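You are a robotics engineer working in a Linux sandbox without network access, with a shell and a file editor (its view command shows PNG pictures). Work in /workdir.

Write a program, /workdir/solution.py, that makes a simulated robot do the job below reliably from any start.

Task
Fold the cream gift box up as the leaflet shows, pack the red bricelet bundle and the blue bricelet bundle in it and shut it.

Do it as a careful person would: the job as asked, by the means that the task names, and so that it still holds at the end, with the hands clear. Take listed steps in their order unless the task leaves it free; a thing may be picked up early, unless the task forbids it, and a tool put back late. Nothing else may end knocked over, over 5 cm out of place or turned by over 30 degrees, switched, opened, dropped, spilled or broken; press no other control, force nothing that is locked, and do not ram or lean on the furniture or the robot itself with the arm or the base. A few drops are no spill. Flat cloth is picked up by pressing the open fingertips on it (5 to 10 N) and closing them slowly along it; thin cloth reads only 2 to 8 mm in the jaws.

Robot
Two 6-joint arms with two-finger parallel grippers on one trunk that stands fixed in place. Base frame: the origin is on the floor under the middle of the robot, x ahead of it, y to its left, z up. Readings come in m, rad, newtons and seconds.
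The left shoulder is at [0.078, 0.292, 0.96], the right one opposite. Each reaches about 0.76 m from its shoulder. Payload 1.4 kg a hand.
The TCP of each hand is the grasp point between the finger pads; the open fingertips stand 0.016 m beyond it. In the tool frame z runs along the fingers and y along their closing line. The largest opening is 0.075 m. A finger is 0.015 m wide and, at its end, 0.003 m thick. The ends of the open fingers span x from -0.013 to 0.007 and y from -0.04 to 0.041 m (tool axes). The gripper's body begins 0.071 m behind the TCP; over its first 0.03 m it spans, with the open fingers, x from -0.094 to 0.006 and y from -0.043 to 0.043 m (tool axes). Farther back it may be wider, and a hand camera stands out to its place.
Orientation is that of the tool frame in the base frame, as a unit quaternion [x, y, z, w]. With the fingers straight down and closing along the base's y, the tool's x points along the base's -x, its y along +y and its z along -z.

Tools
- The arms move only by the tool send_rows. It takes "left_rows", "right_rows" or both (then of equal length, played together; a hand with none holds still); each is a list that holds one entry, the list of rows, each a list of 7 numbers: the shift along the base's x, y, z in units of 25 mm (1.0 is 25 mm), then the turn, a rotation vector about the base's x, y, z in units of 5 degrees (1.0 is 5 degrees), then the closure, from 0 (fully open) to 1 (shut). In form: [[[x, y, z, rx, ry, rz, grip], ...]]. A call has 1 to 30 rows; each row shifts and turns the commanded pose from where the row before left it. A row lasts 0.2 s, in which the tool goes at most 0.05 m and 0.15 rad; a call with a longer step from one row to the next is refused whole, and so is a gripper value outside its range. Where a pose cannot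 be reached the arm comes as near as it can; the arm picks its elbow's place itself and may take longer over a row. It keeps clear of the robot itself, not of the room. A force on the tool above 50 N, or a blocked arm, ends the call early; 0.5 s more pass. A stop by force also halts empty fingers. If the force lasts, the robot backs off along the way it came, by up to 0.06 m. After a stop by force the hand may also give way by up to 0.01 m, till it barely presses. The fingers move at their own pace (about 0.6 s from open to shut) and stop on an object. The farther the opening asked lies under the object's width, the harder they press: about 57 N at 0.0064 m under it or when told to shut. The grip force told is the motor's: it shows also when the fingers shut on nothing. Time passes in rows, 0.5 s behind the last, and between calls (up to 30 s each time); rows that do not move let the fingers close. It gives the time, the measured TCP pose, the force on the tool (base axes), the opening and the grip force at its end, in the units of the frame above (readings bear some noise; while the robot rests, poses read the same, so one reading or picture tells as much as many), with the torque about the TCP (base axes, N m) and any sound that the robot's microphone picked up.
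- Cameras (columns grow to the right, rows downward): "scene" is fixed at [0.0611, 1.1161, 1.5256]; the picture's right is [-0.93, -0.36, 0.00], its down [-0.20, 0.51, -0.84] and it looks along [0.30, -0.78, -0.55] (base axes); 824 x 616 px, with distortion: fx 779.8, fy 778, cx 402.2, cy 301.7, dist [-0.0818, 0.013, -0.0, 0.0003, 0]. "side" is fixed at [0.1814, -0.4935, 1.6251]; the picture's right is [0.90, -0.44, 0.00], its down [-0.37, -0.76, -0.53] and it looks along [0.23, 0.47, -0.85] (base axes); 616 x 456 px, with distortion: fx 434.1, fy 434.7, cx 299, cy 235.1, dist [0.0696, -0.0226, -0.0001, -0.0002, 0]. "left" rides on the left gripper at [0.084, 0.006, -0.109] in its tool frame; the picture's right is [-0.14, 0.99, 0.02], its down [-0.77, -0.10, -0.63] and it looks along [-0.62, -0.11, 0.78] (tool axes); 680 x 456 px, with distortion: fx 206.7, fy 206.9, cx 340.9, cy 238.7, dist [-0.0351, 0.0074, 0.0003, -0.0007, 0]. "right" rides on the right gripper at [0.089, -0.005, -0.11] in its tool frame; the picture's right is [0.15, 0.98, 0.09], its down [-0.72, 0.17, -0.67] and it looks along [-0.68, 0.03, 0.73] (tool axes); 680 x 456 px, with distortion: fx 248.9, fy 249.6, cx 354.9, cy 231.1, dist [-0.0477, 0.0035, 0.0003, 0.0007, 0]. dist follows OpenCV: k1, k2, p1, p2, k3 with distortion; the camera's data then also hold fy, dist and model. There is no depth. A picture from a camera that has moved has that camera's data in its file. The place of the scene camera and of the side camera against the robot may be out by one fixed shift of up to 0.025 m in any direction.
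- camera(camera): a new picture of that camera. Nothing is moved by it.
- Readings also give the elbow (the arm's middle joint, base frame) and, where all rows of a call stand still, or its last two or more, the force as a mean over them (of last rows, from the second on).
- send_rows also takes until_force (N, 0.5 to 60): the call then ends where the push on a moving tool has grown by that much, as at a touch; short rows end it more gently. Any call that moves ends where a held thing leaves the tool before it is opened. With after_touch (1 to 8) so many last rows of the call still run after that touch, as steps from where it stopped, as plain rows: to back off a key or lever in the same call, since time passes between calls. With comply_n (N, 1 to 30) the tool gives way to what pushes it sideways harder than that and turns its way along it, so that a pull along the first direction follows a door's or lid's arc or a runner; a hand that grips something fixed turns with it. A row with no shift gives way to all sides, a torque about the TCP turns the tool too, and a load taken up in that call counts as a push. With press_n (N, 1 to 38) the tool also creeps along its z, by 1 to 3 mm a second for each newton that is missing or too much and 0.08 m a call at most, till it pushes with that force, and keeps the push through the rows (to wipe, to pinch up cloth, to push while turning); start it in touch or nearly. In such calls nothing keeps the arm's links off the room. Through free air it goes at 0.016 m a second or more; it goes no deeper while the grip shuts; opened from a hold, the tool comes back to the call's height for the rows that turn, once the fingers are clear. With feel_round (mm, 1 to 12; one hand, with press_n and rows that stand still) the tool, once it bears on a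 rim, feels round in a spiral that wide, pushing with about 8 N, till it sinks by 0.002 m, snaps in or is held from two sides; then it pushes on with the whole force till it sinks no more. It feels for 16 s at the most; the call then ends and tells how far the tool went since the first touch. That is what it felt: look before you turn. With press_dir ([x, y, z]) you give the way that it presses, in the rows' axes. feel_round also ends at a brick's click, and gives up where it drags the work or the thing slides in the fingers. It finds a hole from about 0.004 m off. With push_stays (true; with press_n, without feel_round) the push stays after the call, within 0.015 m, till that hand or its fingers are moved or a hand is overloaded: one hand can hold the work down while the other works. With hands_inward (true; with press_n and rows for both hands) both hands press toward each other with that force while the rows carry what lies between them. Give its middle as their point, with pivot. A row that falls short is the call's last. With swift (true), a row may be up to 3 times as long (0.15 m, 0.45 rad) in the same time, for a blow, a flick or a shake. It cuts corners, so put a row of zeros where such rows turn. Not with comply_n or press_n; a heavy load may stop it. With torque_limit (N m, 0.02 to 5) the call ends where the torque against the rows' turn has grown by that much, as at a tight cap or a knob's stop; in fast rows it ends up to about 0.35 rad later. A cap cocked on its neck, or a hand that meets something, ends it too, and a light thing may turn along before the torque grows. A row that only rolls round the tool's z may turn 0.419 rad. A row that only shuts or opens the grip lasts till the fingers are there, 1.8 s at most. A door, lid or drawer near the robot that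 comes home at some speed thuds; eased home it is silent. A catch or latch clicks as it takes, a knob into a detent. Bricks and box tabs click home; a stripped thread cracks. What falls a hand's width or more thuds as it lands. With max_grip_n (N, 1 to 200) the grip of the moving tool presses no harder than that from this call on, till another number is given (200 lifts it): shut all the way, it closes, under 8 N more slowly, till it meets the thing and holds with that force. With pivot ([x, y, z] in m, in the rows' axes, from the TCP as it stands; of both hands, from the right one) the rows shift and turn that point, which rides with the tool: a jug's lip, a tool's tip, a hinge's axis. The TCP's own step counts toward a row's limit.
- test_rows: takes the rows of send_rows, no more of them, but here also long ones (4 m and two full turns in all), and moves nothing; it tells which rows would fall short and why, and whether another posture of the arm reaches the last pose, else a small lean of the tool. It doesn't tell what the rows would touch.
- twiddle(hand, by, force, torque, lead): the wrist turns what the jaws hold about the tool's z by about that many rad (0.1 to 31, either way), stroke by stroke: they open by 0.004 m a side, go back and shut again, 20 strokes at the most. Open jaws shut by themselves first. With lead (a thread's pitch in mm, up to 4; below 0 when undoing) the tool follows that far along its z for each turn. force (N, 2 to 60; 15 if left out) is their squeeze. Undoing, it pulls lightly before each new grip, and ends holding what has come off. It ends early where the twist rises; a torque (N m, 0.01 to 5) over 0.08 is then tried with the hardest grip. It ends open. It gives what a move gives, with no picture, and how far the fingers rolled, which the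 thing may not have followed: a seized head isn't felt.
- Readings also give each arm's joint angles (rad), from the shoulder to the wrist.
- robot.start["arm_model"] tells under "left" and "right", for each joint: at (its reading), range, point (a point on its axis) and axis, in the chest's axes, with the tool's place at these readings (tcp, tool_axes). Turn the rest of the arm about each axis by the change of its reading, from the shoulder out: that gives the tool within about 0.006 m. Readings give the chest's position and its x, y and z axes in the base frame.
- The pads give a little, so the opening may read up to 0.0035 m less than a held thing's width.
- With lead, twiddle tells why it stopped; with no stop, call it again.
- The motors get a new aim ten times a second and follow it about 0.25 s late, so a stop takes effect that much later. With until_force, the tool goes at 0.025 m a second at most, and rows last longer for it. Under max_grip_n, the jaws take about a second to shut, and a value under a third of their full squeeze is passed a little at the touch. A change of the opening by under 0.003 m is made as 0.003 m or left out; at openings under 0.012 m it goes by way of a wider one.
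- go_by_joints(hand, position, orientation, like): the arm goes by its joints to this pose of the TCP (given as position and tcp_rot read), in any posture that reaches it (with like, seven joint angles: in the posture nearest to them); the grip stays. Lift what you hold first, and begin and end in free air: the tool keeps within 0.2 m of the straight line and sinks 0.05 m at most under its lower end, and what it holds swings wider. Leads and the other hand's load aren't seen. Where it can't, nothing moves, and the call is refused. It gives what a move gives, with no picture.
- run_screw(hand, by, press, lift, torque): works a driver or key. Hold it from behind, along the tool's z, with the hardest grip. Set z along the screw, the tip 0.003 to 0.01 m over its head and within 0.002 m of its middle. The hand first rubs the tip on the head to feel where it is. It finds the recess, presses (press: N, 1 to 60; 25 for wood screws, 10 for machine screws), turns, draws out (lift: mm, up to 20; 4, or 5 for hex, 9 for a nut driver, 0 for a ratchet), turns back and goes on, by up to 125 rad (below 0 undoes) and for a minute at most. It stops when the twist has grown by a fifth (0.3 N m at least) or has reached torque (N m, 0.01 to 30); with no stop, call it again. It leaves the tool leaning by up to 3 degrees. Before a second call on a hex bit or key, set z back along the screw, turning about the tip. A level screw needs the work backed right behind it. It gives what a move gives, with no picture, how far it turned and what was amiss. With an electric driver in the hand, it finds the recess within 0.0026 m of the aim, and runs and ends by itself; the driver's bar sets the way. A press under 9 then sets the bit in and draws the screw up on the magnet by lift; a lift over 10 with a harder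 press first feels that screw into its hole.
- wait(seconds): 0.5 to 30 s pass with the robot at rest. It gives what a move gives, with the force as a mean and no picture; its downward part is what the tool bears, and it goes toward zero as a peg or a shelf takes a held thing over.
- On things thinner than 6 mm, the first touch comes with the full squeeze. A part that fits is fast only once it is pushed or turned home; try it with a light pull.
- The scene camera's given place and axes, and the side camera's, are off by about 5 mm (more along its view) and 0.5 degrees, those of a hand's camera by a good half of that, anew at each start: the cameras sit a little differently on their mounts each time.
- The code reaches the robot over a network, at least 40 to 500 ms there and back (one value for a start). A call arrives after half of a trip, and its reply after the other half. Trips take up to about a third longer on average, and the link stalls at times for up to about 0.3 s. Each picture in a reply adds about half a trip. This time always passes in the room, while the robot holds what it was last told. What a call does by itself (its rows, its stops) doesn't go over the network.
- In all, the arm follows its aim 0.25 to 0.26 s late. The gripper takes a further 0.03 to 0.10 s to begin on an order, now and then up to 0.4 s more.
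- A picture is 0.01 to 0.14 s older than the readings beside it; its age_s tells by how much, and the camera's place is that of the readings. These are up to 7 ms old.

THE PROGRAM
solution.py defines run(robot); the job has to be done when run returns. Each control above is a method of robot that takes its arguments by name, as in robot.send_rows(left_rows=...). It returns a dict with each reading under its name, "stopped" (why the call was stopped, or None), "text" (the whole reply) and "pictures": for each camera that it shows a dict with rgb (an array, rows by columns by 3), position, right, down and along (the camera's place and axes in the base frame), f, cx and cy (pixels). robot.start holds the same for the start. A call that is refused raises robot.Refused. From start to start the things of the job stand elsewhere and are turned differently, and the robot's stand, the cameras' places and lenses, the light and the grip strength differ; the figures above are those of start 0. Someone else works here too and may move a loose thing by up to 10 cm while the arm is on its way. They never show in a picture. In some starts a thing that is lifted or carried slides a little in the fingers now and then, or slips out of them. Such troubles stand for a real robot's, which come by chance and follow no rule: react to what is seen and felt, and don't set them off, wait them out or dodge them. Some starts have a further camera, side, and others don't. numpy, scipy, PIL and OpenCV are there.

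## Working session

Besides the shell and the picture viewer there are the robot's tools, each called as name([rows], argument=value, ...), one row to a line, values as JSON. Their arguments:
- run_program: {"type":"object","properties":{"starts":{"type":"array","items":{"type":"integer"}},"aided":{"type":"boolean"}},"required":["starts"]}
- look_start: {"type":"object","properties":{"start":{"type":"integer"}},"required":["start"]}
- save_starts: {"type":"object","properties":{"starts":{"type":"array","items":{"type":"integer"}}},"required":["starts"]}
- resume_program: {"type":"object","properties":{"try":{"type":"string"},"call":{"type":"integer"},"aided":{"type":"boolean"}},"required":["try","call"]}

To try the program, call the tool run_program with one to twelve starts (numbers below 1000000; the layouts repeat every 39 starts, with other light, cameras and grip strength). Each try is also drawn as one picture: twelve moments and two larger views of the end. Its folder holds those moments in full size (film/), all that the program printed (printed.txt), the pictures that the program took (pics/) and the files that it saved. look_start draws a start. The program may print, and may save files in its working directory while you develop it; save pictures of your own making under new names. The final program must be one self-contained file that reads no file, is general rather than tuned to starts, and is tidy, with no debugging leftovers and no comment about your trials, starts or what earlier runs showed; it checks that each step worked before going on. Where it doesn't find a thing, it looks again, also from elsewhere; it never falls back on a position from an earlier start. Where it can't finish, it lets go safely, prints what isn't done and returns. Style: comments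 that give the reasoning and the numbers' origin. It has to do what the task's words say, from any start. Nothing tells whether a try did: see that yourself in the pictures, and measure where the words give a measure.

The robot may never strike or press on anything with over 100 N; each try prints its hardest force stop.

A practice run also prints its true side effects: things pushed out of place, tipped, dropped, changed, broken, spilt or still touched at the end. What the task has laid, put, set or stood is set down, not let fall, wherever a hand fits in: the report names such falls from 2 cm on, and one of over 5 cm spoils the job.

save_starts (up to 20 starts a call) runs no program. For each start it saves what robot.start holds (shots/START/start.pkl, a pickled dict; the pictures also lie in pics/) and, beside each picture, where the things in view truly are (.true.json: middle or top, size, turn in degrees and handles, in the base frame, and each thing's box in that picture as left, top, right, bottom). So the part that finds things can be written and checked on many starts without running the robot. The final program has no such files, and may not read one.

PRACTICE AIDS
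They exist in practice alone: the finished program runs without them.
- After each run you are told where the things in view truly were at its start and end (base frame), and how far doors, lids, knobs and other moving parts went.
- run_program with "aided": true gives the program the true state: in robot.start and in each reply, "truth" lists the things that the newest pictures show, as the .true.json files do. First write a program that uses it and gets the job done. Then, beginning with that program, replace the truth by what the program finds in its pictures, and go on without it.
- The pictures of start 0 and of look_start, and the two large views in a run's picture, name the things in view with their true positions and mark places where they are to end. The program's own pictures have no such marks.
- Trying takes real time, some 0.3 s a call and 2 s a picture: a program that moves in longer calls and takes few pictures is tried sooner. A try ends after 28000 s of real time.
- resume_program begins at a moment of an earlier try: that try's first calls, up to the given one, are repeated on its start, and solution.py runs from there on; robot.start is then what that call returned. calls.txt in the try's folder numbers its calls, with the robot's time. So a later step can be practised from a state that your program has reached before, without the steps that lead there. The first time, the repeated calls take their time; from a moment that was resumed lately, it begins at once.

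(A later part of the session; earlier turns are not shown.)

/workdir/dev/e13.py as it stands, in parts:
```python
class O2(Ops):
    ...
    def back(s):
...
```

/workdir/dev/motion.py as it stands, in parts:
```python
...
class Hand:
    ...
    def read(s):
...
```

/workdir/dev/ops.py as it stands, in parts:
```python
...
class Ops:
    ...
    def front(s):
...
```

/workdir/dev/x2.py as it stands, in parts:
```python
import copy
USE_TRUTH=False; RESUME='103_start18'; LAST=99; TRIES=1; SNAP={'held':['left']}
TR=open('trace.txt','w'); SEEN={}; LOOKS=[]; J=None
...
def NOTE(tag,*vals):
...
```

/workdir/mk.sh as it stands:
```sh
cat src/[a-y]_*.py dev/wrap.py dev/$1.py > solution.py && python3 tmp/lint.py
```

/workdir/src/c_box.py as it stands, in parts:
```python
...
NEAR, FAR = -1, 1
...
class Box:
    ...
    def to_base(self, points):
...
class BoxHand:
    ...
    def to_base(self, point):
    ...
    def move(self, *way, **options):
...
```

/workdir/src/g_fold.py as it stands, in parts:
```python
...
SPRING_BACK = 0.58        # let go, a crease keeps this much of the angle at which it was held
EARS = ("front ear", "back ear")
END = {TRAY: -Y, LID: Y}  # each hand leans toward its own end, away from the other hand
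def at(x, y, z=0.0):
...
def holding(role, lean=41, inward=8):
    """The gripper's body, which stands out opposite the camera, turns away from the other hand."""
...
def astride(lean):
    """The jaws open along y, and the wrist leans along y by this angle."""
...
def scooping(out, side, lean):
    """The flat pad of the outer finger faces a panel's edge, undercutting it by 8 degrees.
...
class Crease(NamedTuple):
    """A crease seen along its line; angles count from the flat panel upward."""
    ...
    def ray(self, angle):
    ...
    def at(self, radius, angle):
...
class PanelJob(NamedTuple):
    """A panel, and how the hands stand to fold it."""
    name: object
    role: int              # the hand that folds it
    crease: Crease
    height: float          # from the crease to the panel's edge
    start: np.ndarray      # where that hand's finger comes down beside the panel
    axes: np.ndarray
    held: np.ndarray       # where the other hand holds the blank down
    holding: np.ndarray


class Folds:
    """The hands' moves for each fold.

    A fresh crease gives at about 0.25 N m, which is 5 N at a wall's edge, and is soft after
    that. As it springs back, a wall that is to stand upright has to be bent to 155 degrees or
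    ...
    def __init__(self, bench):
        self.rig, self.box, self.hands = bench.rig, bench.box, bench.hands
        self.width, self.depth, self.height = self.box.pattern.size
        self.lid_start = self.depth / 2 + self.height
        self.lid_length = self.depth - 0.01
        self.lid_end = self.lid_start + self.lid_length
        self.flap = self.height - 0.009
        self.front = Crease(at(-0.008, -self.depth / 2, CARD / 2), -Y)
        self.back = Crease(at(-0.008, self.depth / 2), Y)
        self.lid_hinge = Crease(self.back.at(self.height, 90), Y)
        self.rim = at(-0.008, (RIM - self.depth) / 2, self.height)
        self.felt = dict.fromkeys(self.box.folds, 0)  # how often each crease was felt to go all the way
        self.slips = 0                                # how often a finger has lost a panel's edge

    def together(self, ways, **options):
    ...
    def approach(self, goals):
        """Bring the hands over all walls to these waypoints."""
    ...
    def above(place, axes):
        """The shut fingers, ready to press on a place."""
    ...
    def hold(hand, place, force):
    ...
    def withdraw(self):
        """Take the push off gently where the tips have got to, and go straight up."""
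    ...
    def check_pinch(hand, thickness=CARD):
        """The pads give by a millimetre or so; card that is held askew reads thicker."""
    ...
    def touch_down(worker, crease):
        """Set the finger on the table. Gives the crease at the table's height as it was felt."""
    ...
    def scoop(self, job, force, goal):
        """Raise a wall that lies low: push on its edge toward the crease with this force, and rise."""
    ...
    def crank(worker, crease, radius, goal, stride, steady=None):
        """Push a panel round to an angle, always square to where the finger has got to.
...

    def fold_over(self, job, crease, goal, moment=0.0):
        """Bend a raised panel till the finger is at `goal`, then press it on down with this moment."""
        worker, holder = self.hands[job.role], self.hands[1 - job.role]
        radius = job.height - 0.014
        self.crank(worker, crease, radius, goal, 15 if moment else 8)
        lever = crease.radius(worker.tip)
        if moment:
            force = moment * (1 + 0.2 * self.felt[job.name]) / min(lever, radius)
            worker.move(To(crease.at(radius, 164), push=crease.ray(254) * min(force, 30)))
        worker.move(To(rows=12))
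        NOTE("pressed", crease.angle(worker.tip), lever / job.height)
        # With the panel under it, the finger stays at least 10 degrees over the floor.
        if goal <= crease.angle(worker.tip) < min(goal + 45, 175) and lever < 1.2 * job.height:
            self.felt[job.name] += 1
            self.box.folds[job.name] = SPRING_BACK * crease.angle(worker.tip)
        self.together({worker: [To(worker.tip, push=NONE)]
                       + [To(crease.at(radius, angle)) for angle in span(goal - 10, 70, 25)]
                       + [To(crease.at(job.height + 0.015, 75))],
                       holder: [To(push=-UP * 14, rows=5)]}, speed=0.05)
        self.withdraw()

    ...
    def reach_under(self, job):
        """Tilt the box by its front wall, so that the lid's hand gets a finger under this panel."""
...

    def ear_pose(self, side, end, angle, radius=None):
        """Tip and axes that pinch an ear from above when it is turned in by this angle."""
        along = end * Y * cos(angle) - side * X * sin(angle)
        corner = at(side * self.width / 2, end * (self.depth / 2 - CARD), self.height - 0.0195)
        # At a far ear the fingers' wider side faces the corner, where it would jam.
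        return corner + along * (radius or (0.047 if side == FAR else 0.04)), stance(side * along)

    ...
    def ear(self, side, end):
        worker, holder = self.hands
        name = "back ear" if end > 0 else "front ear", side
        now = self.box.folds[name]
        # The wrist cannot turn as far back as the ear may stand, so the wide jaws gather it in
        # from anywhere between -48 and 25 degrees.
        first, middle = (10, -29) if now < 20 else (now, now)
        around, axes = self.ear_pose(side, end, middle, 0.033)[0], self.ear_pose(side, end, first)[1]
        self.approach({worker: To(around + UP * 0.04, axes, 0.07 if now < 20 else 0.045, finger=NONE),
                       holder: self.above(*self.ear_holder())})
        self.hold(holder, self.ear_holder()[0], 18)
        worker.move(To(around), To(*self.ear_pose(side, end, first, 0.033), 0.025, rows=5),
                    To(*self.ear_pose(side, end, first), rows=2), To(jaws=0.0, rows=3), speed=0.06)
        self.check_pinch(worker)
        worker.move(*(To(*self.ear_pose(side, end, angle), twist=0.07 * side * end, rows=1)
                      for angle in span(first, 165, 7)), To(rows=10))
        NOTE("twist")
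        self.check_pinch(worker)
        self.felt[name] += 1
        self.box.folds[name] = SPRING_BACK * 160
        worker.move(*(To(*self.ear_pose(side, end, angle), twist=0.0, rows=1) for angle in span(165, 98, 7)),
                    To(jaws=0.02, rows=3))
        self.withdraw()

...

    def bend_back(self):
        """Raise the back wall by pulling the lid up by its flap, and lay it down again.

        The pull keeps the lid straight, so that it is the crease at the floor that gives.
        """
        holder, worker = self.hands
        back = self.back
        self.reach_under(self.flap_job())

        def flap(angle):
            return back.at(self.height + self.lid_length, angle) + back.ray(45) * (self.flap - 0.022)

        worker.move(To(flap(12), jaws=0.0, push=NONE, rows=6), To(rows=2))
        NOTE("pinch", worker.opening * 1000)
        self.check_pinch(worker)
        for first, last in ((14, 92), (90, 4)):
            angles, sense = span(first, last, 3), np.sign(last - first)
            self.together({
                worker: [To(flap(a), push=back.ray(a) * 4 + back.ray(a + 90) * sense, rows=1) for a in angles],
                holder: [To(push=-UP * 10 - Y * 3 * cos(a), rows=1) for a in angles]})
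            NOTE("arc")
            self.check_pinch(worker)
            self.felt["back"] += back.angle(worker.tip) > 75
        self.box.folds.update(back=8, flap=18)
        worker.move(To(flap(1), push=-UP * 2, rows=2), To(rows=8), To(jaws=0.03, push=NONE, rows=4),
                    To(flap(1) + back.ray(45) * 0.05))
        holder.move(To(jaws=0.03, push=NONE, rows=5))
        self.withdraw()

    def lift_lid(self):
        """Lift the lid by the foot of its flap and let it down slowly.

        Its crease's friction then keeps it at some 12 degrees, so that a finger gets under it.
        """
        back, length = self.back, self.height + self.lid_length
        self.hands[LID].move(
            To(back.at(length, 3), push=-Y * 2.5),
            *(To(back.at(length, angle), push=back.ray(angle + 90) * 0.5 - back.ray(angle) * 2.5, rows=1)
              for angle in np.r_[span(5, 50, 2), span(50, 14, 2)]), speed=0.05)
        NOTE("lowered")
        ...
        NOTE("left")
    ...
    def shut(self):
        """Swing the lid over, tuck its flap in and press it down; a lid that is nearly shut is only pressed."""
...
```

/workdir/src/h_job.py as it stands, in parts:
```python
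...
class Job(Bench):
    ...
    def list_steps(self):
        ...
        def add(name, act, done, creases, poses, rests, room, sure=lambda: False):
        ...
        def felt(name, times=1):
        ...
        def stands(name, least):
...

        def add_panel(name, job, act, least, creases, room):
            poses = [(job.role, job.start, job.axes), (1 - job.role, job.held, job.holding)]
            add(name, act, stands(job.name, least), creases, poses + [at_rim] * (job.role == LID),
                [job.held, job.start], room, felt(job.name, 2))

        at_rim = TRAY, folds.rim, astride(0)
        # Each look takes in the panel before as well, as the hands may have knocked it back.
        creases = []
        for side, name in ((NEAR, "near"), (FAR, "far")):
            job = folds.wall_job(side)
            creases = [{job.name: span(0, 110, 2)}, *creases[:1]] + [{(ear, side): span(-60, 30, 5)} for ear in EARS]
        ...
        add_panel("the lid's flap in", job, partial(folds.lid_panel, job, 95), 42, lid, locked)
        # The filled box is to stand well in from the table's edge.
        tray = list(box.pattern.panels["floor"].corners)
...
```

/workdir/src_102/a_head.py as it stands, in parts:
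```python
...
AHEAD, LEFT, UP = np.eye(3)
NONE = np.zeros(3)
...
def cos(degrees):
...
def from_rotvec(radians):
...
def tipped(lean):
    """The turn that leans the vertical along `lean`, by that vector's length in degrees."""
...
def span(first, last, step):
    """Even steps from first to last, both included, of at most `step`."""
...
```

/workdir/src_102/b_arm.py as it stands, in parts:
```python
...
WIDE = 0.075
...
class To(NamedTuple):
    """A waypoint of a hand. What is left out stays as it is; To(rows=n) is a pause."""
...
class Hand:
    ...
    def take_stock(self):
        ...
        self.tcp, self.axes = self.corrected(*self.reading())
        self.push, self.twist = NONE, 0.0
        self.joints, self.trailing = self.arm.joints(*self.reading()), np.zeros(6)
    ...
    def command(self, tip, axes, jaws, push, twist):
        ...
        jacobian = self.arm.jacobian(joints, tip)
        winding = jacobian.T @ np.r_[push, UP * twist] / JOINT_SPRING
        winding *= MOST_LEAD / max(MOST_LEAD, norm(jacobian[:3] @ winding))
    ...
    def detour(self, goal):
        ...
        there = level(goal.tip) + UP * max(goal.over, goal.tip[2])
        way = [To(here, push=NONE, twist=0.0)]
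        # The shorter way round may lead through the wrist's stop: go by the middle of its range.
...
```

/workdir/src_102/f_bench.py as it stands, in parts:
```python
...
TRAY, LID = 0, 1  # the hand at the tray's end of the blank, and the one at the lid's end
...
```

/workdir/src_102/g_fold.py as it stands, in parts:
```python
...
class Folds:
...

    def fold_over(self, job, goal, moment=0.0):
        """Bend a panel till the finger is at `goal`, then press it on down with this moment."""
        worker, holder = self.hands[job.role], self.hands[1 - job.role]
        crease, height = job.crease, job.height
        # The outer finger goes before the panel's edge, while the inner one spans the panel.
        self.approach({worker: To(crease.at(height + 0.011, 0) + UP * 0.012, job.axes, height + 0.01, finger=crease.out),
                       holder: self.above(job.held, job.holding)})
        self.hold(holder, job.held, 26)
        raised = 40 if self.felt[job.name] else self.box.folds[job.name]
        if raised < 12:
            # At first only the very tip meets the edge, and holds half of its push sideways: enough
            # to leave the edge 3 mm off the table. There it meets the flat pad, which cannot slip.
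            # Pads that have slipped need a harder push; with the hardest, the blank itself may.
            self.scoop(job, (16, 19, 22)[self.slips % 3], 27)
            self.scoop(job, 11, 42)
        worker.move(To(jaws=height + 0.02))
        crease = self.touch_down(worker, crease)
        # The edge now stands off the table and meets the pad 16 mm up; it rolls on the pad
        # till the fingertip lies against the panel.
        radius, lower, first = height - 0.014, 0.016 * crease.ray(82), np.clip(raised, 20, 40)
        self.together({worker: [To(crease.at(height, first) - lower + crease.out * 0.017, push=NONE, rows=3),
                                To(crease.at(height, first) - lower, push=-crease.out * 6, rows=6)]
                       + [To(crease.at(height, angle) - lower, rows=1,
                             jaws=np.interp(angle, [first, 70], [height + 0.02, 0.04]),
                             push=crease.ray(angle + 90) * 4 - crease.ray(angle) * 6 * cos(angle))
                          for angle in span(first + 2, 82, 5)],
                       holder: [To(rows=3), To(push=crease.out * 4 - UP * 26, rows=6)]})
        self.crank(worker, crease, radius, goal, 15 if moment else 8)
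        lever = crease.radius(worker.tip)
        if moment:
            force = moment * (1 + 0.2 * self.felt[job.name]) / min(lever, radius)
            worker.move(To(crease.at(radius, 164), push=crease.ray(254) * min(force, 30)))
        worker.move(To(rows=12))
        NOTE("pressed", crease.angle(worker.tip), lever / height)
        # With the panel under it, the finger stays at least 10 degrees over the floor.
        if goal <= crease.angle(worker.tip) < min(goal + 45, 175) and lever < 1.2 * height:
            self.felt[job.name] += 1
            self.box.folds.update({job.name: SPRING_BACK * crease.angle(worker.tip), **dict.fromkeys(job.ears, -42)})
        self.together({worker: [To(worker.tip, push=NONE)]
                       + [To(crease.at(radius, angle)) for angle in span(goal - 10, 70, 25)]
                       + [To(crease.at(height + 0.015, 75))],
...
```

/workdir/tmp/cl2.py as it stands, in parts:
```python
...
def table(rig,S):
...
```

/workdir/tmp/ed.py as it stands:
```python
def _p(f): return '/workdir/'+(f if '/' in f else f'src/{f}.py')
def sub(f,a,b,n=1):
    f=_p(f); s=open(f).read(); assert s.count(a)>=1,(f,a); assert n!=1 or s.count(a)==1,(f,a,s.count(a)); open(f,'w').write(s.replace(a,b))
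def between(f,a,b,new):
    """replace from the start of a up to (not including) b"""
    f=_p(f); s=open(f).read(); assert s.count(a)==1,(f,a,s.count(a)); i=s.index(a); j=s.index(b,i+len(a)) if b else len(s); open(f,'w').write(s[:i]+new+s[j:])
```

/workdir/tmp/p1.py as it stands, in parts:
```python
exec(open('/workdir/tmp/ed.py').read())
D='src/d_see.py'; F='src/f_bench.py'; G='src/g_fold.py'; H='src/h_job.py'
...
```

```bash
cd /workdir && sed -n 1,32p src/b_arm.py && sed -n 78,94p src/b_arm.py && sed -n 1,75p src/c_box.py | grep -n -i "wing\|flap\|lid" ; sed -n '/^class BoxHand/,$p' src/c_box.py; sed -n '/^def tipped/,$p' src/a_head.py
```

```text
# --------------------------------------------------------------------------------------
# The arms
# --------------------------------------------------------------------------------------

# Sizes, joint ranges (rad) and the crook of the forearm (rad) are those of the arm model.
SHOULDER = np.array([0.06, 0.3, 0.96])
SHOULDER_PLATE = np.array([[-0.08, -0.45, 0.81], [0.18, 0.45, 0.91]])  # corners, 15 mm to spare
SHOULDER_LINK, UPPER_ARM, FOREARM, WRIST_LINK = 0.02, 0.264, 0.2522, 0.074
CROOK = 0.24
WRIST_TO_TCP = np.array([0.044, 0.0, 0.166])
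CAMERA_ON_TOOL = np.array([0.09, 0.0, -0.115])
BODY_ON_TOOL = np.array([-0.04, 0.0, -0.08])
FINGERTIP = 0.016
WIDE = 0.075
GENTLE_STRIDE = 0.012  # a row this long changes a push by about 2 N
MOST_LEAD = 0.225      # of the aim over the tool; at 0.24 m the robot takes the arm for blocked
# 0.02 rad inside the stops; the elbow stays 0.18 rad short of straight, where it is singular.
JOINT_MIN = np.array([-2.56, -1.515, CROOK + 0.18, -1.515, 0.055, -2.04])
JOINT_MAX = np.array([3.0, 2.04, 3.03, 1.515, 3.085, 2.04])
# Room that a pose should leave to these stops (rad), for pushes and for the arm's errors.
JOINT_ROOM = np.array([0.2, 0.2, 0.6, 0.3, 0.3, 0.25])
# Each joint is a spring (N m/rad) that trails its aim by its friction (rad), and its
# weight holds it a little to one side (rad). So a push is had by aiming beyond the place.
JOINT_SPRING = np.array([80.0, 80.0, 80.0, 10.0, 10.0, 10.0])
JOINT_FRICTION = np.array([0.005, 0.014, 0.012, 0.007, 0.007, 0.006])
JOINT_SAG = np.array([-0.001, 0.0, -0.007, 0.006, 0.0, -0.003])


class Arm:
    """Kinematics of one arm; `side` is +1 for the left one and -1 for the right one."""

    def __init__(self, side):
    def jacobian(self, joints, point):
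        points, axes = self.chain(joints)
        return np.vstack([np.cross(axes, point - points).T, axes.T])


class To(NamedTuple):
    """A waypoint of a hand. What is left out stays as it is; To(rows=n) is a pause."""
    tip: np.ndarray = None      # place of the leading fingertip
    axes: np.ndarray = None     # tool axes
    jaws: float = None          # opening
    push: np.ndarray = None     # force that the tip is to exert
    twist: float = None         # torque about the vertical, N m
    rows: int = 0               # rows of 0.2 s to take; 0 leaves it to the speed
    over: float = None          # go up to this height, across, and down, instead of straight
    finger: np.ndarray = None   # from now on the tip on this side leads; NONE: the middle


20:    Box frame: the origin is under the middle of the floor, y points to the lid, x along the
31:        lid, flap, wing = d + h, 3 * d + h - 10, w - 4.4
32:        wing_edge = wing + h - 8.5
39:        wing_cut = [(wing, lid), ((wing + wing_edge) / 2, lid + 17), (wing_edge, lid + h),
40:                    (wing_edge, flap - 21), (wing, flap - 7)]
41:        flap_cut = [(wing - 3, flap), (wing - 16, flap + h - 9)]
54:                             + wall_cut + back_ear_cut + wing_cut + [(wing, flap)] + flap_cut)
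60:            "back": across("floor", d, [(w - 2, d), (w - 2, lid)]),
61:            "lid": across("back", lid, [(wing, lid), (wing, flap)]),
62:            "flap": across("lid", flap, flap_cut)}
69:                    ("wing", "lid", (wing, lid), AHEAD, wing_cut)):
class BoxHand:
    """A hand, led in the frame of the box."""

    def __init__(self, hand, box):
        self.hand, self.box = hand, box

    @property
    def tip(self):
        return self.box.from_base(self.hand.tip)

    @property
    def aim(self):
        return self.box.from_base(self.hand.aim)

    @property
    def opening(self):
        return self.hand.opening

    def to_base(self, point):
        box = self.box
        converters = dict(tip=box.to_base, axes=lambda axes: box.axes @ axes * [1, box.way, 1],
                          push=box.axes.dot, finger=box.axes.dot, twist=lambda twist: twist * box.way,
                          over=lambda height: height + box.centre[2])
        return point._replace(**{field: convert(getattr(point, field))
                                 for field, convert in converters.items() if getattr(point, field) is not None})

    def move(self, *way, **options):
        self.hand.move(*map(self.to_base, way), **options)


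def tipped(lean):
    """The turn that leans the vertical along `lean`, by that vector's length in degrees."""
    return from_rotvec(np.radians(np.cross(UP, lean)))


def stance(camera, lean=NONE):
    """Tool axes with the fingers down, the camera on the side `camera`, the wrist leaning."""
    x = unit(level(camera))
    return tipped(lean) @ np.column_stack([x, np.cross(x, UP), -UP])


def span(first, last, step):
    """Even steps from first to last, both included, of at most `step`."""
    return np.linspace(first, last, int(np.ceil(abs(last - first) / step)) + 1)


def fit(residuals, guess, spread, noise, start=None, rounds=3):
    """Robust least squares, held to `guess` within `spread`; gives values and covariance."""
    values = np.array(guess if start is None else start, float)
    spread = np.asarray(spread, float)
    for _ in range(rounds):
        misses = residuals(values)
        slopes = np.array([(residuals(values + nudge) - misses) / nudge.sum()
                           for nudge in np.diag(spread * 1e-3)])
        weighted = slopes / (noise**2 + misses**2 / 4)
        covariance = np.linalg.inv(weighted @ slopes.T + np.diag(spread**-2))
        values = values - covariance @ (weighted @ misses + (values - guess) / spread**2)
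    return values, covariance
```

```bash
cd /workdir && for d in runs/10[1-3]_*; do echo "$(basename $d) $(sed -n '/^== 8/,/^== 9/p' $d/trace.txt | grep -B2 ' under' | grep -o ' d[-0-9,]*' | tr '\n' ' ') $(sed -n '/^== 8/,/^== 9/p' $d/trace.txt | grep ' look' | tail -1 | cut -d'|' -f2-)"; done; sed -n '/^== 9/,$p' runs/105_start18/trace.txt
```

```text
101_start11  d0,-4,1  d0,-8,1   back=10 flap=18 | d1,2,1
101_start12  d6,-3,0  d6,-7,0   back=9 flap=19 | d2,3,1
101_start13  d-1,1,1  d-1,1,1   back=9 flap=17 | d0,1,-0
101_start15  d-1,-2,0  d0,-3,0   back=7 lid=-2 flap=18 | d-1,3,1
101_start20  d5,-2,-0  d5,-5,-0   back=10 flap=18 | d3,3,-0
101_start34  d1,-2,0  d2,-2,0   back=9 flap=18 | d2,2,1
101_start6  d0,-5,0  d0,-9,0   back=9 flap=18 | d-1,1,0
101_start8  d3,-3,0  d4,-3,0   back=8 flap=17 | d2,1,1
102_start16  d1,-4,-0  d2,-7,-0    | d2,2,1
102_start18  d-4,-3,-0  d-2,-7,-0    | d-1,1,-0
102_start21  d0,-4,1  d3,-9,1    | d1,1,0
102_start22  d4,-1,0  d4,-2,0    | d2,4,1
102_start23  d0,-5,1  d1,-9,0    | d2,1,1
102_start25  d1,-5,1  d3,-10,1   back=6 flap=20 | d2,1,0
102_start26  d3,1,1  d4,0,-0    | d3,-3,1
102_start28  d0,-3,-0  d1,-5,-1   back=9 flap=17 | d1,3,-1
103_start18  d-3,-3,-0  d-2,-7,-0    | d-2,0,-1
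== 9 the lid's near wing in #399
#402 led 1,0,1 0 | front=90 rim=80 inner=99 back=9 flap=18 nW=90 nFE=90 nBE=93 fW=90 fFE=90 fBE=92 | d54,17,-1 | -24,17,33 -122,483,203
#412 moved 0,0 |  | d1,1,1 | -99,-516,171 -185,462,204
#412 look q0.45 444,-59,-5 |  | d1,1,1
#415 tilt 8.7 |  | d2,-1,-0 t3 | -8,-82,16 -100,280,5
#417 under  |  | d0,-7,-0 | -10,-85,14 -102,240,2
#420 down  |  | d0,-2,-0 | 2,200,36 -102,247,-4
#421 held  | nG=13 fG=2 | d9,3,2 t9 | -3,197,-8 -102,247,-4
#435 pressed 183 0.603 | nG=27 | d-12,2,-12 t9 | 21,196,-10 -53,265,-5
#446 moved 0,0 | nG=12 | d-3,1,-1 | -71,-506,171 -215,465,205
#446 look q0.46 443,-73,-9 back~9 lid~0 flap~12 nG~10 |  | d-3,1,-1
  >> the lid's near wing in: not yet as it should be
  >> STOP at 9
```

```bash
cd /workdir && rm -rf src_105 && cp -r src src_105 && cat > tmp/e106.py <<'EOF'
exec(open('/workdir/tmp/ed.py').read())
sub('b_arm',"    twist: float = None         # torque about the vertical, N m","    twist: np.ndarray = None    # torque that the hand is to exert")
sub('b_arm',"self.push, self.twist = NONE, 0.0","self.push = self.twist = NONE")
sub('b_arm',"np.r_[push, UP * twist]","np.r_[push, twist]")
sub('b_arm',"push=NONE, twist=0.0","push=NONE, twist=NONE")
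sub('c_box',"twist=lambda twist: twist * box.way","twist=lambda twist: box.axes @ twist * box.way")
sub('g_fold',"twist=0.07 * side * end","twist=UP * 0.07 * side * end")
sub('g_fold',"twist=0.0, rows=1","twist=NONE, rows=1")
s102=open('/workdir/src_102/g_fold.py').read()
sub('g_fold',"    start: np.ndarray      # where that hand's finger comes down beside the panel\n","")
sub('g_fold',"""    holding: np.ndarray

""","""    holding: np.ndarray

    def start(self, angle=0):
        \"\"\"Where the finger comes down beside the panel.\"\"\"
        return self.crease.at(self.height * cos(angle) + 0.015, 0)

""")
between('g_fold',"    def fold_over(","    def ear_pose(",'''    def fold_over(self, job, goal, moment=0.0):
        """Bend a panel till the finger is at `goal`, then press it on down with this moment."""
        worker, holder = self.hands[job.role], self.hands[1 - job.role]
        height, raised = job.height, min(self.box.folds[job.name], 40)
        low = raised < 12 and job.role == TRAY
        # The outer finger goes before the panel's edge, while the inner one spans the panel.
        self.approach({worker: To(job.start(raised) + UP * 0.012, job.axes, height + (0.01 if low else 0.02),
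                                  finger=job.crease.out),
                       holder: self.above(job.held, job.holding)})
        self.hold(holder, job.held, 26)
        if low:
            # At first only the very tip meets the edge, and holds half of its push sideways: enough
            # to leave the edge 3 mm off the table. There it meets the flat pad, which cannot slip.
            # Pads that have slipped need a harder push; with the hardest, the blank itself may.
            self.scoop(job, (16, 19, 22)[self.slips % 3], 27)
            self.scoop(job, 11, 42)
        worker.move(To(jaws=height + 0.02))
        crease = self.touch_down(worker, job.crease)
        # The edge now stands off the table and meets the pad 16 mm up; it rolls on the pad
        # till the fingertip lies against the panel.
        radius, lower, first = height - 0.014, 0.016 * crease.ray(82), max(raised, 20)
        self.together({worker: [To(crease.at(height, first) - lower + crease.out * 0.017, push=NONE, rows=3),
                                To(crease.at(height, first) - lower, push=-crease.out * 6, rows=6)]
                       + [To(crease.at(height, angle) - lower, rows=1,
                             jaws=np.interp(angle, [first, 70], [height + 0.02, 0.04]),
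                             push=crease.ray(angle + 90) * 4 - crease.ray(angle) * 6 * cos(angle))
                          for angle in span(first + 2, 82, 5)],
                       holder: [To(rows=3), To(push=crease.out * 4 - UP * 26, rows=6)]})
        self.crank(worker, crease, radius, goal, 15 if moment else 8)
        lever = crease.radius(worker.tip)
        if moment:
            force = moment * (1 + 0.2 * self.felt[job.name]) / min(lever, radius)
            worker.move(To(crease.at(radius, 164), push=crease.ray(254) * min(force, 30)))
        worker.move(To(rows=12))
        NOTE("pressed", crease.angle(worker.tip), lever / height)
        # With the panel under it, the finger stays at least 10 degrees over the floor.
        if goal <= crease.angle(worker.tip) < min(goal + 45, 175) and lever < 1.2 * height:
            self.felt[job.name] += 1
            self.box.folds[job.name] = SPRING_BACK * crease.angle(worker.tip)
        self.together({worker: [To(worker.tip, push=NONE)]
                       + [To(crease.at(radius, angle)) for angle in span(goal - 10, 70, 25)]
                       + [To(crease.at(height + 0.015, 75))],
                       holder: [To(push=-UP * 14, rows=5)]}, speed=0.05)
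        self.withdraw()

    def side_job(self, name, role, hinge, height, held):
        """The hands stand one behind the other, so their wrists lean apart and away from each other."""
        side = name[1]
        return PanelJob(name, role, Crease(hinge, side * X), height, scooping(side * X, END[role], 24),
                        held, holding(1 - role, inward=8 if side == FAR else -4))

    def wall_job(self, side):
        return self.side_job(("wall", side), TRAY, at(side * self.width / 2, -0.012), self.height,
                             at(-side * (self.width / 2 - 0.035), 0.02))

    def wing_job(self, side):
        return self.side_job(("wing", side), LID, at(side * self.lid_width / 2, self.lid_end - 0.06), self.flap,
                             at(-side * (self.width / 2 - 0.04), self.lid_end - 0.085))

    def flap_job(self):
        return PanelJob("flap", LID, Crease(at(0, self.lid_end), Y), self.flap, scooping(Y, -X, 8),
                        at(0, self.lid_start + 0.06), astride(-28))

    def side_wall(self, job):
        # From 135 degrees on the ears lie on the blank and have to be bent back, which they stay
        # by some 42 degrees: hence the large moment.
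        self.fold_over(job, 135, 0.75)
        self.box.folds.update({(ear, job.name[1]): -42 for ear in EARS})

''')
sub('g_fold',"        self.lid_length = self.depth - 0.01\n","        self.lid_width, self.lid_length = self.width - 0.0088, self.depth - 0.01\n")
sub('g_fold',"    def bend_back(self):",'''    def reach_under(self, edge):
        """Tilt the box by its front wall, so that the lid's hand gets a finger under this edge of the lid."""
        holder, worker = self.hands
        grip, tilt = self.rim - UP * 0.03, np.interp(self.box.lid_angle, [0, 10], [7, 3])
        self.approach({holder: To(grip + UP * 0.05, astride(0), 0.045, over=0.1, finger=NONE),
                       worker: To(edge + at(0, 0.018, 0.008), astride(45), WIDE, finger=Y)})
        tilted = self.front.hinge + tipped(-Y * tilt) @ (grip - self.front.hinge)
        holder.move(To(grip), To(jaws=0.0, rows=4), To(tilted, astride(-tilt), rows=4), speed=0.06)
        NOTE("tilt", holder.opening * 1000)
        slid = Y * (holder.tip - tilted)[1]
        worker.move(To(edge + slid + at(0, -0.018, 0.006), push=-Y), speed=0.05)
        holder.move(To(grip + slid, astride(0), push=-UP * 10, rows=6))
        NOTE("under")
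        self.box.centre = self.box.to_base(Y * (holder.tip - grip)[1])

    def bend_back(self):''')
sub('g_fold',"self.reach_under(self.flap_job())","self.reach_under(at(self.rim[0], self.lid_end + self.flap))")
sub('g_fold',"    def lift_lid(self):",'''    def wing_pose(self, side, angle, lid=45, depth=0.018):
        """Tip and axes that pinch a wing's end when it is turned in, and the lid raised, by these angles."""
        turn = from_rotvec(-side * np.radians(angle) * self.back.ray(45))
        hinge = self.back.at(self.height + self.lid_length - 0.018 - depth, lid)
        hinge[0] = side * self.lid_width / 2
        return hinge + turn @ X * side * (self.flap - 0.011), turn @ astride(45)

    def start_wing(self, side):
        """A wing is too short to be scooped. With the lid raised, it can be twisted like an ear."""
        holder, worker = self.hands
        self.reach_under(self.wing_pose(side, 0, 0, 0)[0])
        worker.move(*(To(*self.wing_pose(side, 0, lid), np.interp(lid, [10, 45], [WIDE, 0.02]), NONE, rows=1)
                      for lid in span(3, 45, 3)), To(jaws=0.0, rows=3), To(rows=2))
        NOTE("pinch", worker.opening * 1000)
        self.check_pinch(worker)
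        twist = -side * 0.25 * self.back.ray(45)
        self.together({worker: [To(*self.wing_pose(side, angle), twist=twist, rows=1) for angle in span(0, 75, 5)]
                       + [To(rows=5)], holder: [To(push=-UP * 14, twist=-twist)]})
        NOTE("twist", worker.opening * 1000)
        self.check_pinch(worker)
        self.started.add(side)
        self.box.folds["wing", side] = rest = SPRING_BACK * 75
        worker.move(To(*self.wing_pose(side, rest), twist=NONE), To(jaws=0.03, rows=3))
        NOTE("open")
        worker.move(*(To(*self.wing_pose(side, lid - 5, lid), rows=1) for lid in span(45, 12, 2)),
                    To(*self.wing_pose(side, 0, 10, -0.04)))
        NOTE("left")
        holder.move(To(jaws=0.03, push=NONE, twist=NONE, rows=5))
        self.withdraw()

    def lift_lid(self):''')
sub('g_fold',"        self.slips = 0 ","        self.started = set()                          # the sides on which the wing stands off the lid\n        self.slips = 0 ")
between('h_job',"        def add_panel(","        at_rim =",'''        def add_panel(name, job, act, least, creases, room):
            add(name, act, stands(job.name, least), creases,
                [(job.role, job.start(), job.axes), (1 - job.role, job.held, job.holding)],
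                [job.held, job.start()], room, felt(job.name, 2))

''')
between('h_job','''        for side, name in ((NEAR, "near"), (FAR, "far")):
            job = folds.wing_job(side)''',"        # The filled box is",'''        lid = lid + [{("wing", side): span(0, 110, 2)} for side in (NEAR, FAR)]
        for side, name in ((NEAR, "near"), (FAR, "far")):
            add(f"the lid's {name} wing up", partial(folds.start_wing, side), lambda s=side: s in folds.started, lid,
                [at_rim] + [(LID, *folds.wing_pose(side, *pose)) for pose in ((0, 1, -0.04), (0,), (75,))],
                [folds.rim], locked)
        # The flap is left springy, at some 55 degrees: its friction is what keeps the lid shut.
        job = folds.flap_job()
        add_panel("the lid's flap in", job, partial(folds.fold_over, job, 95), 42, lid, locked)
        for side, name in ((NEAR, "near"), (FAR, "far")):
            job = folds.wing_job(side)
            add_panel(f"the lid's {name} wing in", job, partial(folds.fold_over, job, 135, 0.3), 90, lid, locked)
''')
EOF
python3 tmp/e106.py && sed -i "s/SNAP={'held':\['left'\]}/SNAP={'pinch':['scene'],'twist':['scene']}/; s/LAST=99/LAST=14/" dev/x2.py && sh mk.sh x2 | grep -v attr; cat dev/wrap.py | grep -n "def restore" -A14
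```

```text
28:def restore(J,d):
29-    for h,x in zip(J.rig.hands,d['hands']): vars(h).update(x); h.sent=Pose(*h.sent[:2],h.jaws)
30-    J.rig.fixed_cameras,J.rig.clicks,J.g=d['fixed'],d['clicks'],d['g']
31-    J.box=Box(Pattern(*d['size']),NONE,0); vars(J.box).update(d['box']); J.hands=[BoxHand(h,J.box) for h in J.rig.hands[::-J.box.way]]
32-    J.clarity=d.get('clarity',.35); J.table=Table.__new__(Table); vars(J.table).update(d['table']); J.bundles={k:Bundle(*v) for k,v in d['bundles'].items()}
```

```bash
cd /workdir && sed -i 's/h.sent=Pose(\*h.sent\[:2\],h.jaws)/h.sent=Pose(*h.sent[:2],h.jaws); h.twist=NONE/' dev/wrap.py && sh mk.sh x2 | grep -v attr
```

```text
(no output)
```

resume_program(try="103_start18", call=399, aided=true)

```text
start 18: the program ran to its end; ended at 980 s after 25 calls; force stops 0; side effects: none; picture: runs/106_start18/film.png
truly, at the start (base frame, m): cream gift box middle [0.36, -0.004, 0.744], turned -11.0 degrees; bricelet bundle middle [0.384, 0.414, 0.755], turned -58.0 degrees; cream gift box inside top [0.36, -0.003, 0.745], turned -11.0 degrees; bricelet bundle middle [0.381, -0.304, 0.755], turned -8.0 degrees; cream gift box left back ear middle [0.28, 0.118, 0.744], turned to 0.0 degrees (shut 90.0, open 0.0); cream gift box back wall middle [0.379, 0.1, 0.744], turned to -0.0 degrees (shut 90.0, open 0.0); cream gift box left lid wing middle [0.309, 0.219, 0.744], turned to 0.0 degrees (shut 90.0, open 0.0); cream gift box front wall middle [0.34, -0.109, 0.744], turned to -0.0 degrees (shut 90.0, open 0.0); cream gift box wall top middle [0.335, -0.135, 0.744], turned to -0.0 degrees (shut 90.0, open 0.0); cream gift box inner wall middle [0.33, -0.161, 0.744], turned to -0.0 degrees (shut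 90.0, open 0.0); cream gift box lid middle [0.398, 0.199, 0.744], turned to 0.0 degrees (shut 90.0, open 0.0); cream gift box left side middle [0.26, 0.015, 0.744], turned to 0.0 degrees (shut 90.0, open 0.0); cream gift box left front ear middle [0.24, -0.091, 0.744], turned to -0.0 degrees (shut 90.0, open 0.0); cream gift box right front ear middle [0.44, -0.129, 0.744], turned to -0.0 degrees (shut 90.0, open 0.0); cream gift box right back ear middle [0.479, 0.08, 0.744], turned to 0.0 degrees (shut 90.0, open 0.0); cream gift box right side middle [0.46, -0.023, 0.744], turned to 0.0 degrees (shut 90.0, open 0.0)
truly, at the end (base frame, m): cream gift box middle [0.453, -0.15, 0.744], turned 0.0 degrees; bricelet bundle middle [0.384, 0.414, 0.755], turned -58.0 degrees; cream gift box inside top [0.453, -0.148, 0.745], turned 0.0 degrees; bricelet bundle middle [0.292, -0.542, 0.755], turned -14.0 degrees; cream gift box wall top middle [0.453, -0.229, 0.791], turned to 80.6 degrees (shut 90.0, open 0.0); cream gift box left lid wing middle [0.366, 0.054, 0.783], turned to 39.3 degrees (shut 90.0, open 0.0); cream gift box inner wall middle [0.453, -0.225, 0.769], turned to 98.4 degrees (shut 90.0, open 0.0); cream gift box front wall middle [0.453, -0.232, 0.768], turned to 89.5 degrees (shut 90.0, open 0.0); cream gift box lid middle [0.453, 0.054, 0.772], turned to -0.8 degrees (shut 90.0, open 0.0); cream gift box lid flap middle [0.453, 0.148, 0.79], turned to -8.9 degrees (shut 90.0, open 0.0); cream gift box left side middle [0.375, -0.15, 0.768], turned to 90.3 degrees (shut 90.0, open 0.0); cream gift box right side middle [0.531, -0.15, 0.768], turned to 90.4 degrees (shut 90.0, open 0.0); cream gift box left back ear middle [0.402, -0.072, 0.767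], turned to 93.2 degrees (shut 90.0, open 0.0); cream gift box back wall middle [0.453, -0.044, 0.749], turned to 13.4 degrees (shut 90.0, open 0.0); cream gift box right lid wing middle [0.545, 0.057, 0.772], turned to 0.1 degrees (shut 90.0, open 0.0); cream gift box right back ear middle [0.505, -0.072, 0.767], turned to 92.3 degrees (shut 90.0, open 0.0)
truly, parts that move: cream gift box left back ear turns from 90 (shut) to 0 (open) degrees: 0 at the start, 0 to 93.3 on the way, 93.2 at the end; cream gift box back wall turns from 90 (shut) to 0 (open) degrees: -0 at the start, -0 to 45.3 on the way, 13.4 at the end; cream gift box left lid wing turns from 90 (shut) to 0 (open) degrees: 0 at the start, -0.3 to 75.2 on the way, 39.3 at the end; cream gift box front wall turns from 90 (shut) to 0 (open) degrees: -0 at the start, -0 to 90.5 on the way, 89.5 at the end; cream gift box wall top turns from 90 (shut) to 0 (open) degrees: -0 at the start, -0 to 80.9 on the way, 80.6 at the end; cream gift box inner wall turns from 90 (shut) to 0 (open) degrees: -0 at the start, -0 to 100 on the way, 98.4 at the end; cream gift box lid turns from 90 (shut) to 0 (open) degrees: 0 at the start, -8.2 to 3 on the way, -0.8 at the end; cream gift box left side turns from 90 (shut) to 0 (open) degrees: 0 at the start, 0 to 90.4 on the way, 90.3 at the end
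the lid's near wing up: the jaws closed to 7.0 mm
STOP at 9
```

```bash
cd /workdir && cat runs/106_start18/trace.txt; ls runs/106_start18/snap*; python3 -c "
import cv2,glob,numpy as np
f=sorted(glob.glob('runs/106_start18/snap*'))
cv2.imwrite('tmp/v.png',np.hstack([cv2.resize(cv2.imread(x)[100:400,250:600],None,fx=1.6,fy=1.6) for x in f]))"
```

```text
== 9 the lid's near wing up #399
#402 led 1,0,-2 0 | front=90 rim=80 inner=99 back=9 flap=18 nW=90 nFE=90 nBE=93 fW=90 fFE=90 fBE=92 | d49,-63,3 | -28,-70,31 -122,483,203
#412 moved 0,0 |  | d0,2,1 | -136,-424,170 -134,559,204
#412 look q0.45 433,-140,0 |  | d0,2,1
#415 tilt 8.7 |  | d0,0,1 t2 | -8,-81,17 -102,286,6
#417 under  | back=14 | d0,-2,-0 | -10,-81,15 -105,245,3
#418 pinch 2.3 | back=42 lid=3 flap=5 | d1,-1,1 | -9,-79,14 -97,200,115
#419 twist 7 | back=45 lid=-8 flap=-30 nG=75 | d-1,-4,2 | -8,-83,14 -85,188,119
  >> the lid's near wing up: the jaws closed to 7.0 mm
  >> STOP at 9
runs/106_start18/snap_pinch418_scene.png
runs/106_start18/snap_twist419_scene.png
```

View /workdir/tmp/v.png

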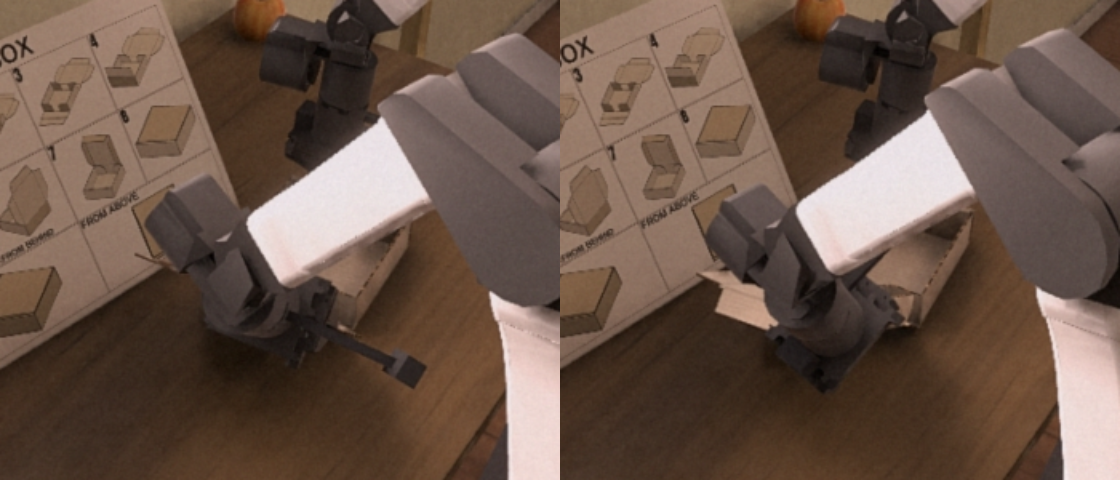

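```bash
cd /workdir && cat > tmp/e107.py <<'EOF'
exec(open('/workdir/tmp/ed.py').read())
sub('g_fold',"        return hinge + turn @ X * side * (self.flap - 0.011), turn @ astride(45)","""        # The fingers widen away from the camera; at the near wing they have to lean clear of the flap.
        lean = from_rotvec(np.radians(28 if side == NEAR else -6) * self.back.ray(135))
        return hinge + turn @ X * side * (self.flap - 0.012), turn @ lean @ astride(45)""")
sub('g_fold',"def reach_under(self, edge):","def reach_under(self, edge, axes):")
sub('g_fold',"To(edge + at(0, 0.018, 0.008), astride(45), WIDE","To(edge + at(0, 0.018, 0.008), axes, WIDE")
sub('g_fold',"self.lid_end + self.flap))","self.lid_end + self.flap), astride(45))")
sub('g_fold',"self.reach_under(self.wing_pose(side, 0, 0, 0)[0])","self.reach_under(*self.wing_pose(side, 0, 0, 0))")
EOF
python3 tmp/e107.py && sed -i "s/SNAP={.*}$/SNAP={}/" dev/x2.py && head -2 dev/x2.py && sh mk.sh x2 | grep -v attr
```

```text
import copy
USE_TRUTH=False; RESUME='103_start18'; LAST=14; TRIES=1; SNAP={}
```

resume_program(try="103_start18", call=399, aided=true)

```text
start 18: the program ran to its end; ended at 1325 s after 168 calls; force stops 0; side effects: none; picture: runs/107_start18/film.png
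truly, at the start (base frame, m): cream gift box middle [0.36, -0.004, 0.744], turned -11.0 degrees; bricelet bundle middle [0.384, 0.414, 0.755], turned -58.0 degrees; cream gift box inside top [0.36, -0.003, 0.745], turned -11.0 degrees; bricelet bundle middle [0.381, -0.304, 0.755], turned -8.0 degrees; cream gift box left back ear middle [0.28, 0.118, 0.744], turned to 0.0 degrees (shut 90.0, open 0.0); cream gift box back wall middle [0.379, 0.1, 0.744], turned to -0.0 degrees (shut 90.0, open 0.0); cream gift box left lid wing middle [0.309, 0.219, 0.744], turned to 0.0 degrees (shut 90.0, open 0.0); cream gift box front wall middle [0.34, -0.109, 0.744], turned to -0.0 degrees (shut 90.0, open 0.0); cream gift box wall top middle [0.335, -0.135, 0.744], turned to -0.0 degrees (shut 90.0, open 0.0); cream gift box inner wall middle [0.33, -0.161, 0.744], turned to -0.0 degrees (shut 90.0, open 0.0); cream gift box lid middle [0.398, 0.199, 0.744], turned to 0.0 degrees (shut 90.0, open 0.0); cream gift box left side middle [0.26, 0.015, 0.744], turned to 0.0 degrees (shut 90.0, open 0.0); cream gift box left front ear middle [0.24, -0.091, 0.744], turned to -0.0 degrees (shut 90.0, open 0.0); cream gift box right front ear middle [0.44, -0.129, 0.744], turned to -0.0 degrees (shut 90.0, open 0.0); cream gift box right back ear middle [0.479, 0.08, 0.744], turned to 0.0 degrees (shut 90.0, open 0.0); cream gift box right side middle [0.46, -0.023, 0.744], turned to 0.0 degrees (shut 90.0, open 0.0)
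truly, at the end (base frame, m): cream gift box middle [0.397, -0.013, 0.744], turned 1.0 degrees; bricelet bundle middle [0.372, 0.453, 0.755], turned 150.0 degrees; cream gift box inside top [0.397, -0.012, 0.745], turned 1.0 degrees; bricelet bundle middle [0.292, -0.542, 0.755], turned -14.0 degrees; cream gift box wall top middle [0.397, -0.093, 0.791], turned to 80.8 degrees (shut 90.0, open 0.0); cream gift box inner wall middle [0.397, -0.089, 0.769], turned to 98.2 degrees (shut 90.0, open 0.0); cream gift box front wall middle [0.397, -0.096, 0.768], turned to 89.5 degrees (shut 90.0, open 0.0); cream gift box lid middle [0.395, 0.192, 0.766], turned to -0.7 degrees (shut 90.0, open 0.0); cream gift box right lid wing middle [0.465, 0.192, 0.784], turned to 100.4 degrees (shut 90.0, open 0.0); cream gift box left lid wing middle [0.324, 0.191, 0.784], turned to 100.6 degrees (shut 90.0, open 0.0); cream gift box lid flap middle [0.394, 0.276, 0.796], turned to 53.8 degrees (shut 90.0, open 0.0); cream gift box back wall middle [0.396, 0.092, 0.748], turned to 10.5 degrees (shut 90.0, open 0.0); cream gift box left side middle [0.319, -0.014, 0.768], turned to 90.4 degrees (shut 90.0, open 0.0); cream gift box right side middle [0.475, -0.013, 0.768], turned to 90.3 degrees (shut 90.0, open 0.0); cream gift box right back ear middle [0.447, 0.065, 0.767], turned to 92.3 degrees (shut 90.0, open 0.0); cream gift box left back ear middle [0.344, 0.064, 0.767], turned to 93.2 degrees (shut 90.0, open 0.0)
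truly, parts that move: cream gift box left back ear turns from 90 (shut) to 0 (open) degrees: 0 at the start, 0 to 93.3 on the way, 93.2 at the end; cream gift box back wall turns from 90 (shut) to 0 (open) degrees: -0 at the start, -0 to 43.7 on the way, 10.5 at the end; cream gift box left lid wing turns from 90 (shut) to 0 (open) degrees: 0 at the start, 0 to 172 on the way, 100.6 at the end; cream gift box front wall turns from 90 (shut) to 0 (open) degrees: -0 at the start, -0 to 90.5 on the way, 89.5 at the end; cream gift box wall top turns from 90 (shut) to 0 (open) degrees: -0 at the start, -0 to 80.9 on the way, 80.8 at the end; cream gift box inner wall turns from 90 (shut) to 0 (open) degrees: -0 at the start, -0 to 100.9 on the way, 98.2 at the end; cream gift box lid turns from 90 (shut) to 0 (open) degrees: 0 at the start, -1.5 to 3.7 on the way, -0.7 at the end; cream gift box left side turns from 90 (shut) to 0 (open) degrees: 0 at the start, 0 to 90.5 on the way, 90.4 at the end
STOP at 14
```

```bash
cd /workdir && grep -v "moved 0,0" runs/107_start18/trace.txt
```

```text
== 9 the lid's near wing up #399
#399 aside 364,448 92.9 | front=90 rim=80 inner=99 back=9 flap=18 nW=90 nFE=90 nBE=93 fW=90 fFE=90 fBE=92 | d-2,0,-1 | -62,-496,172 -122,483,203
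#404 close 0,2 |  | d-2,0,-1 | -66,-352,208 -45,479,69
#406 grip 48.4 |  | d-2,0,-1 | -66,-352,208 -47,479,0
#409 above 48.4 |  | d-2,0,-1 | -66,-352,208 -62,517,13
#410 down 48.4 |  | d-2,0,-1 | -66,-352,208 -61,517,0
#421 look q0.46 389,-71,-4 |  | d0,-1,-1
#425 led 0,0,-4 0 |  | d67,94,-2 | -60,-355,208 -10,98,29
#435 look q0.44 463,18,-5 |  | d0,0,-0
#438 tilt 8.7 |  | d-1,-2,-0 t3 | -6,-82,19 -100,284,5
#440 under  |  | d-1,-6,1 | -9,-83,15 -102,241,5
#441 pinch 2 | back=43 lid=3 | d-1,-1,1 | -9,-79,15 -94,203,116
#442 twist 2 | nG=76 | d-1,-1,1 | -8,-80,15 -80,186,131
#443 open  | nG=43 | d-1,-1,-0 | -8,-80,15 -97,189,125
#444 left  | back=12 lid=-1 nG=38 | d-1,-1,-0 | -8,-80,15 -95,305,36
#455 moved 1,0 |  | d-1,1,-0 | -112,-583,173 -198,395,206
#455 look q0.45 461,9,-5 back~9 lid~3 flap~14 nG~42 fG~2 |  | d-1,1,-0
== 10 the lid's far wing up #455
#458 led 0,-1,0 0 |  | d-13,-148,10 | -89,-165,32 -198,395,206
#468 moved -1,0 |  | d1,2,-0 | -172,-410,172 -86,568,204
#468 look q0.46 433,-139,5 |  | d1,2,-0
#471 tilt 8.7 |  | d1,0,-0 t3 | -6,-81,18 104,285,5
#473 under  |  | d1,0,-0 | -7,-80,16 103,242,7
#474 pinch 2 | back=42 lid=4 | d1,1,-0 | -7,-79,16 103,200,115
#475 twist 2 | fG=75 | d1,1,-0 | -8,-78,14 83,180,131
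#476 open  | back=40 fG=42 | d1,0,-0 | -8,-79,15 102,188,126
#477 left  | back=12 lid=-1 fG=37 | d1,0,1 | -8,-79,15 102,302,36
#488 moved 1,0 |  | d0,2,-0 | -172,-408,172 -85,572,205
#488 look q0.47 433,-143,5 back~6 lid~6 flap~12 nG~40 fG~38 |  | d0,2,-0
== 11 the lid's flap in #488
#493 down  |  | d0,4,-0 t11 | -6,187,-10 0,336,-4
#498 pressed 95.9 0.672 | flap=96 | d0,4,-0 t11 | -7,189,-9 4,282,21
#509 moved 0,1 | flap=54 | d0,2,1 | -173,-405,174 -85,572,205
#509 look q0.50 433,-143,5 back~12 lid~-3 flap~54 nG~38 fG~38 |  | d0,2,1
== 12 the lid's near wing in #509
#514 down  |  | d1,4,1 t10 | 33,197,-10 -120,224,-2
#523 pressed 169 0.598 | nG=172 | d1,4,1 t10 | 31,199,-10 -53,220,2
#534 look q0.52 434,-142,5 back~12 lid~-3 flap~52 nG~100 fG~36 |  | d0,2,0
== 13 the lid's far wing in #534
#537 led 0,1,1 0 |  | d-35,126,-6 | -114,134,33 -83,571,206
#544 look q0.52 387,-21,0 |  | d1,1,-0
#549 down  |  | d1,4,-0 t10 | -47,193,-14 122,226,-3
#559 pressed 170 0.585 | fG=172 | d1,4,-0 t10 | -45,191,-16 51,224,1
#567 look q0.53 388,-19,0 back~3 lid~9 flap~48 nG~98 fG~102 | fG=100 | d1,2,1
  >> STOP at 14
```

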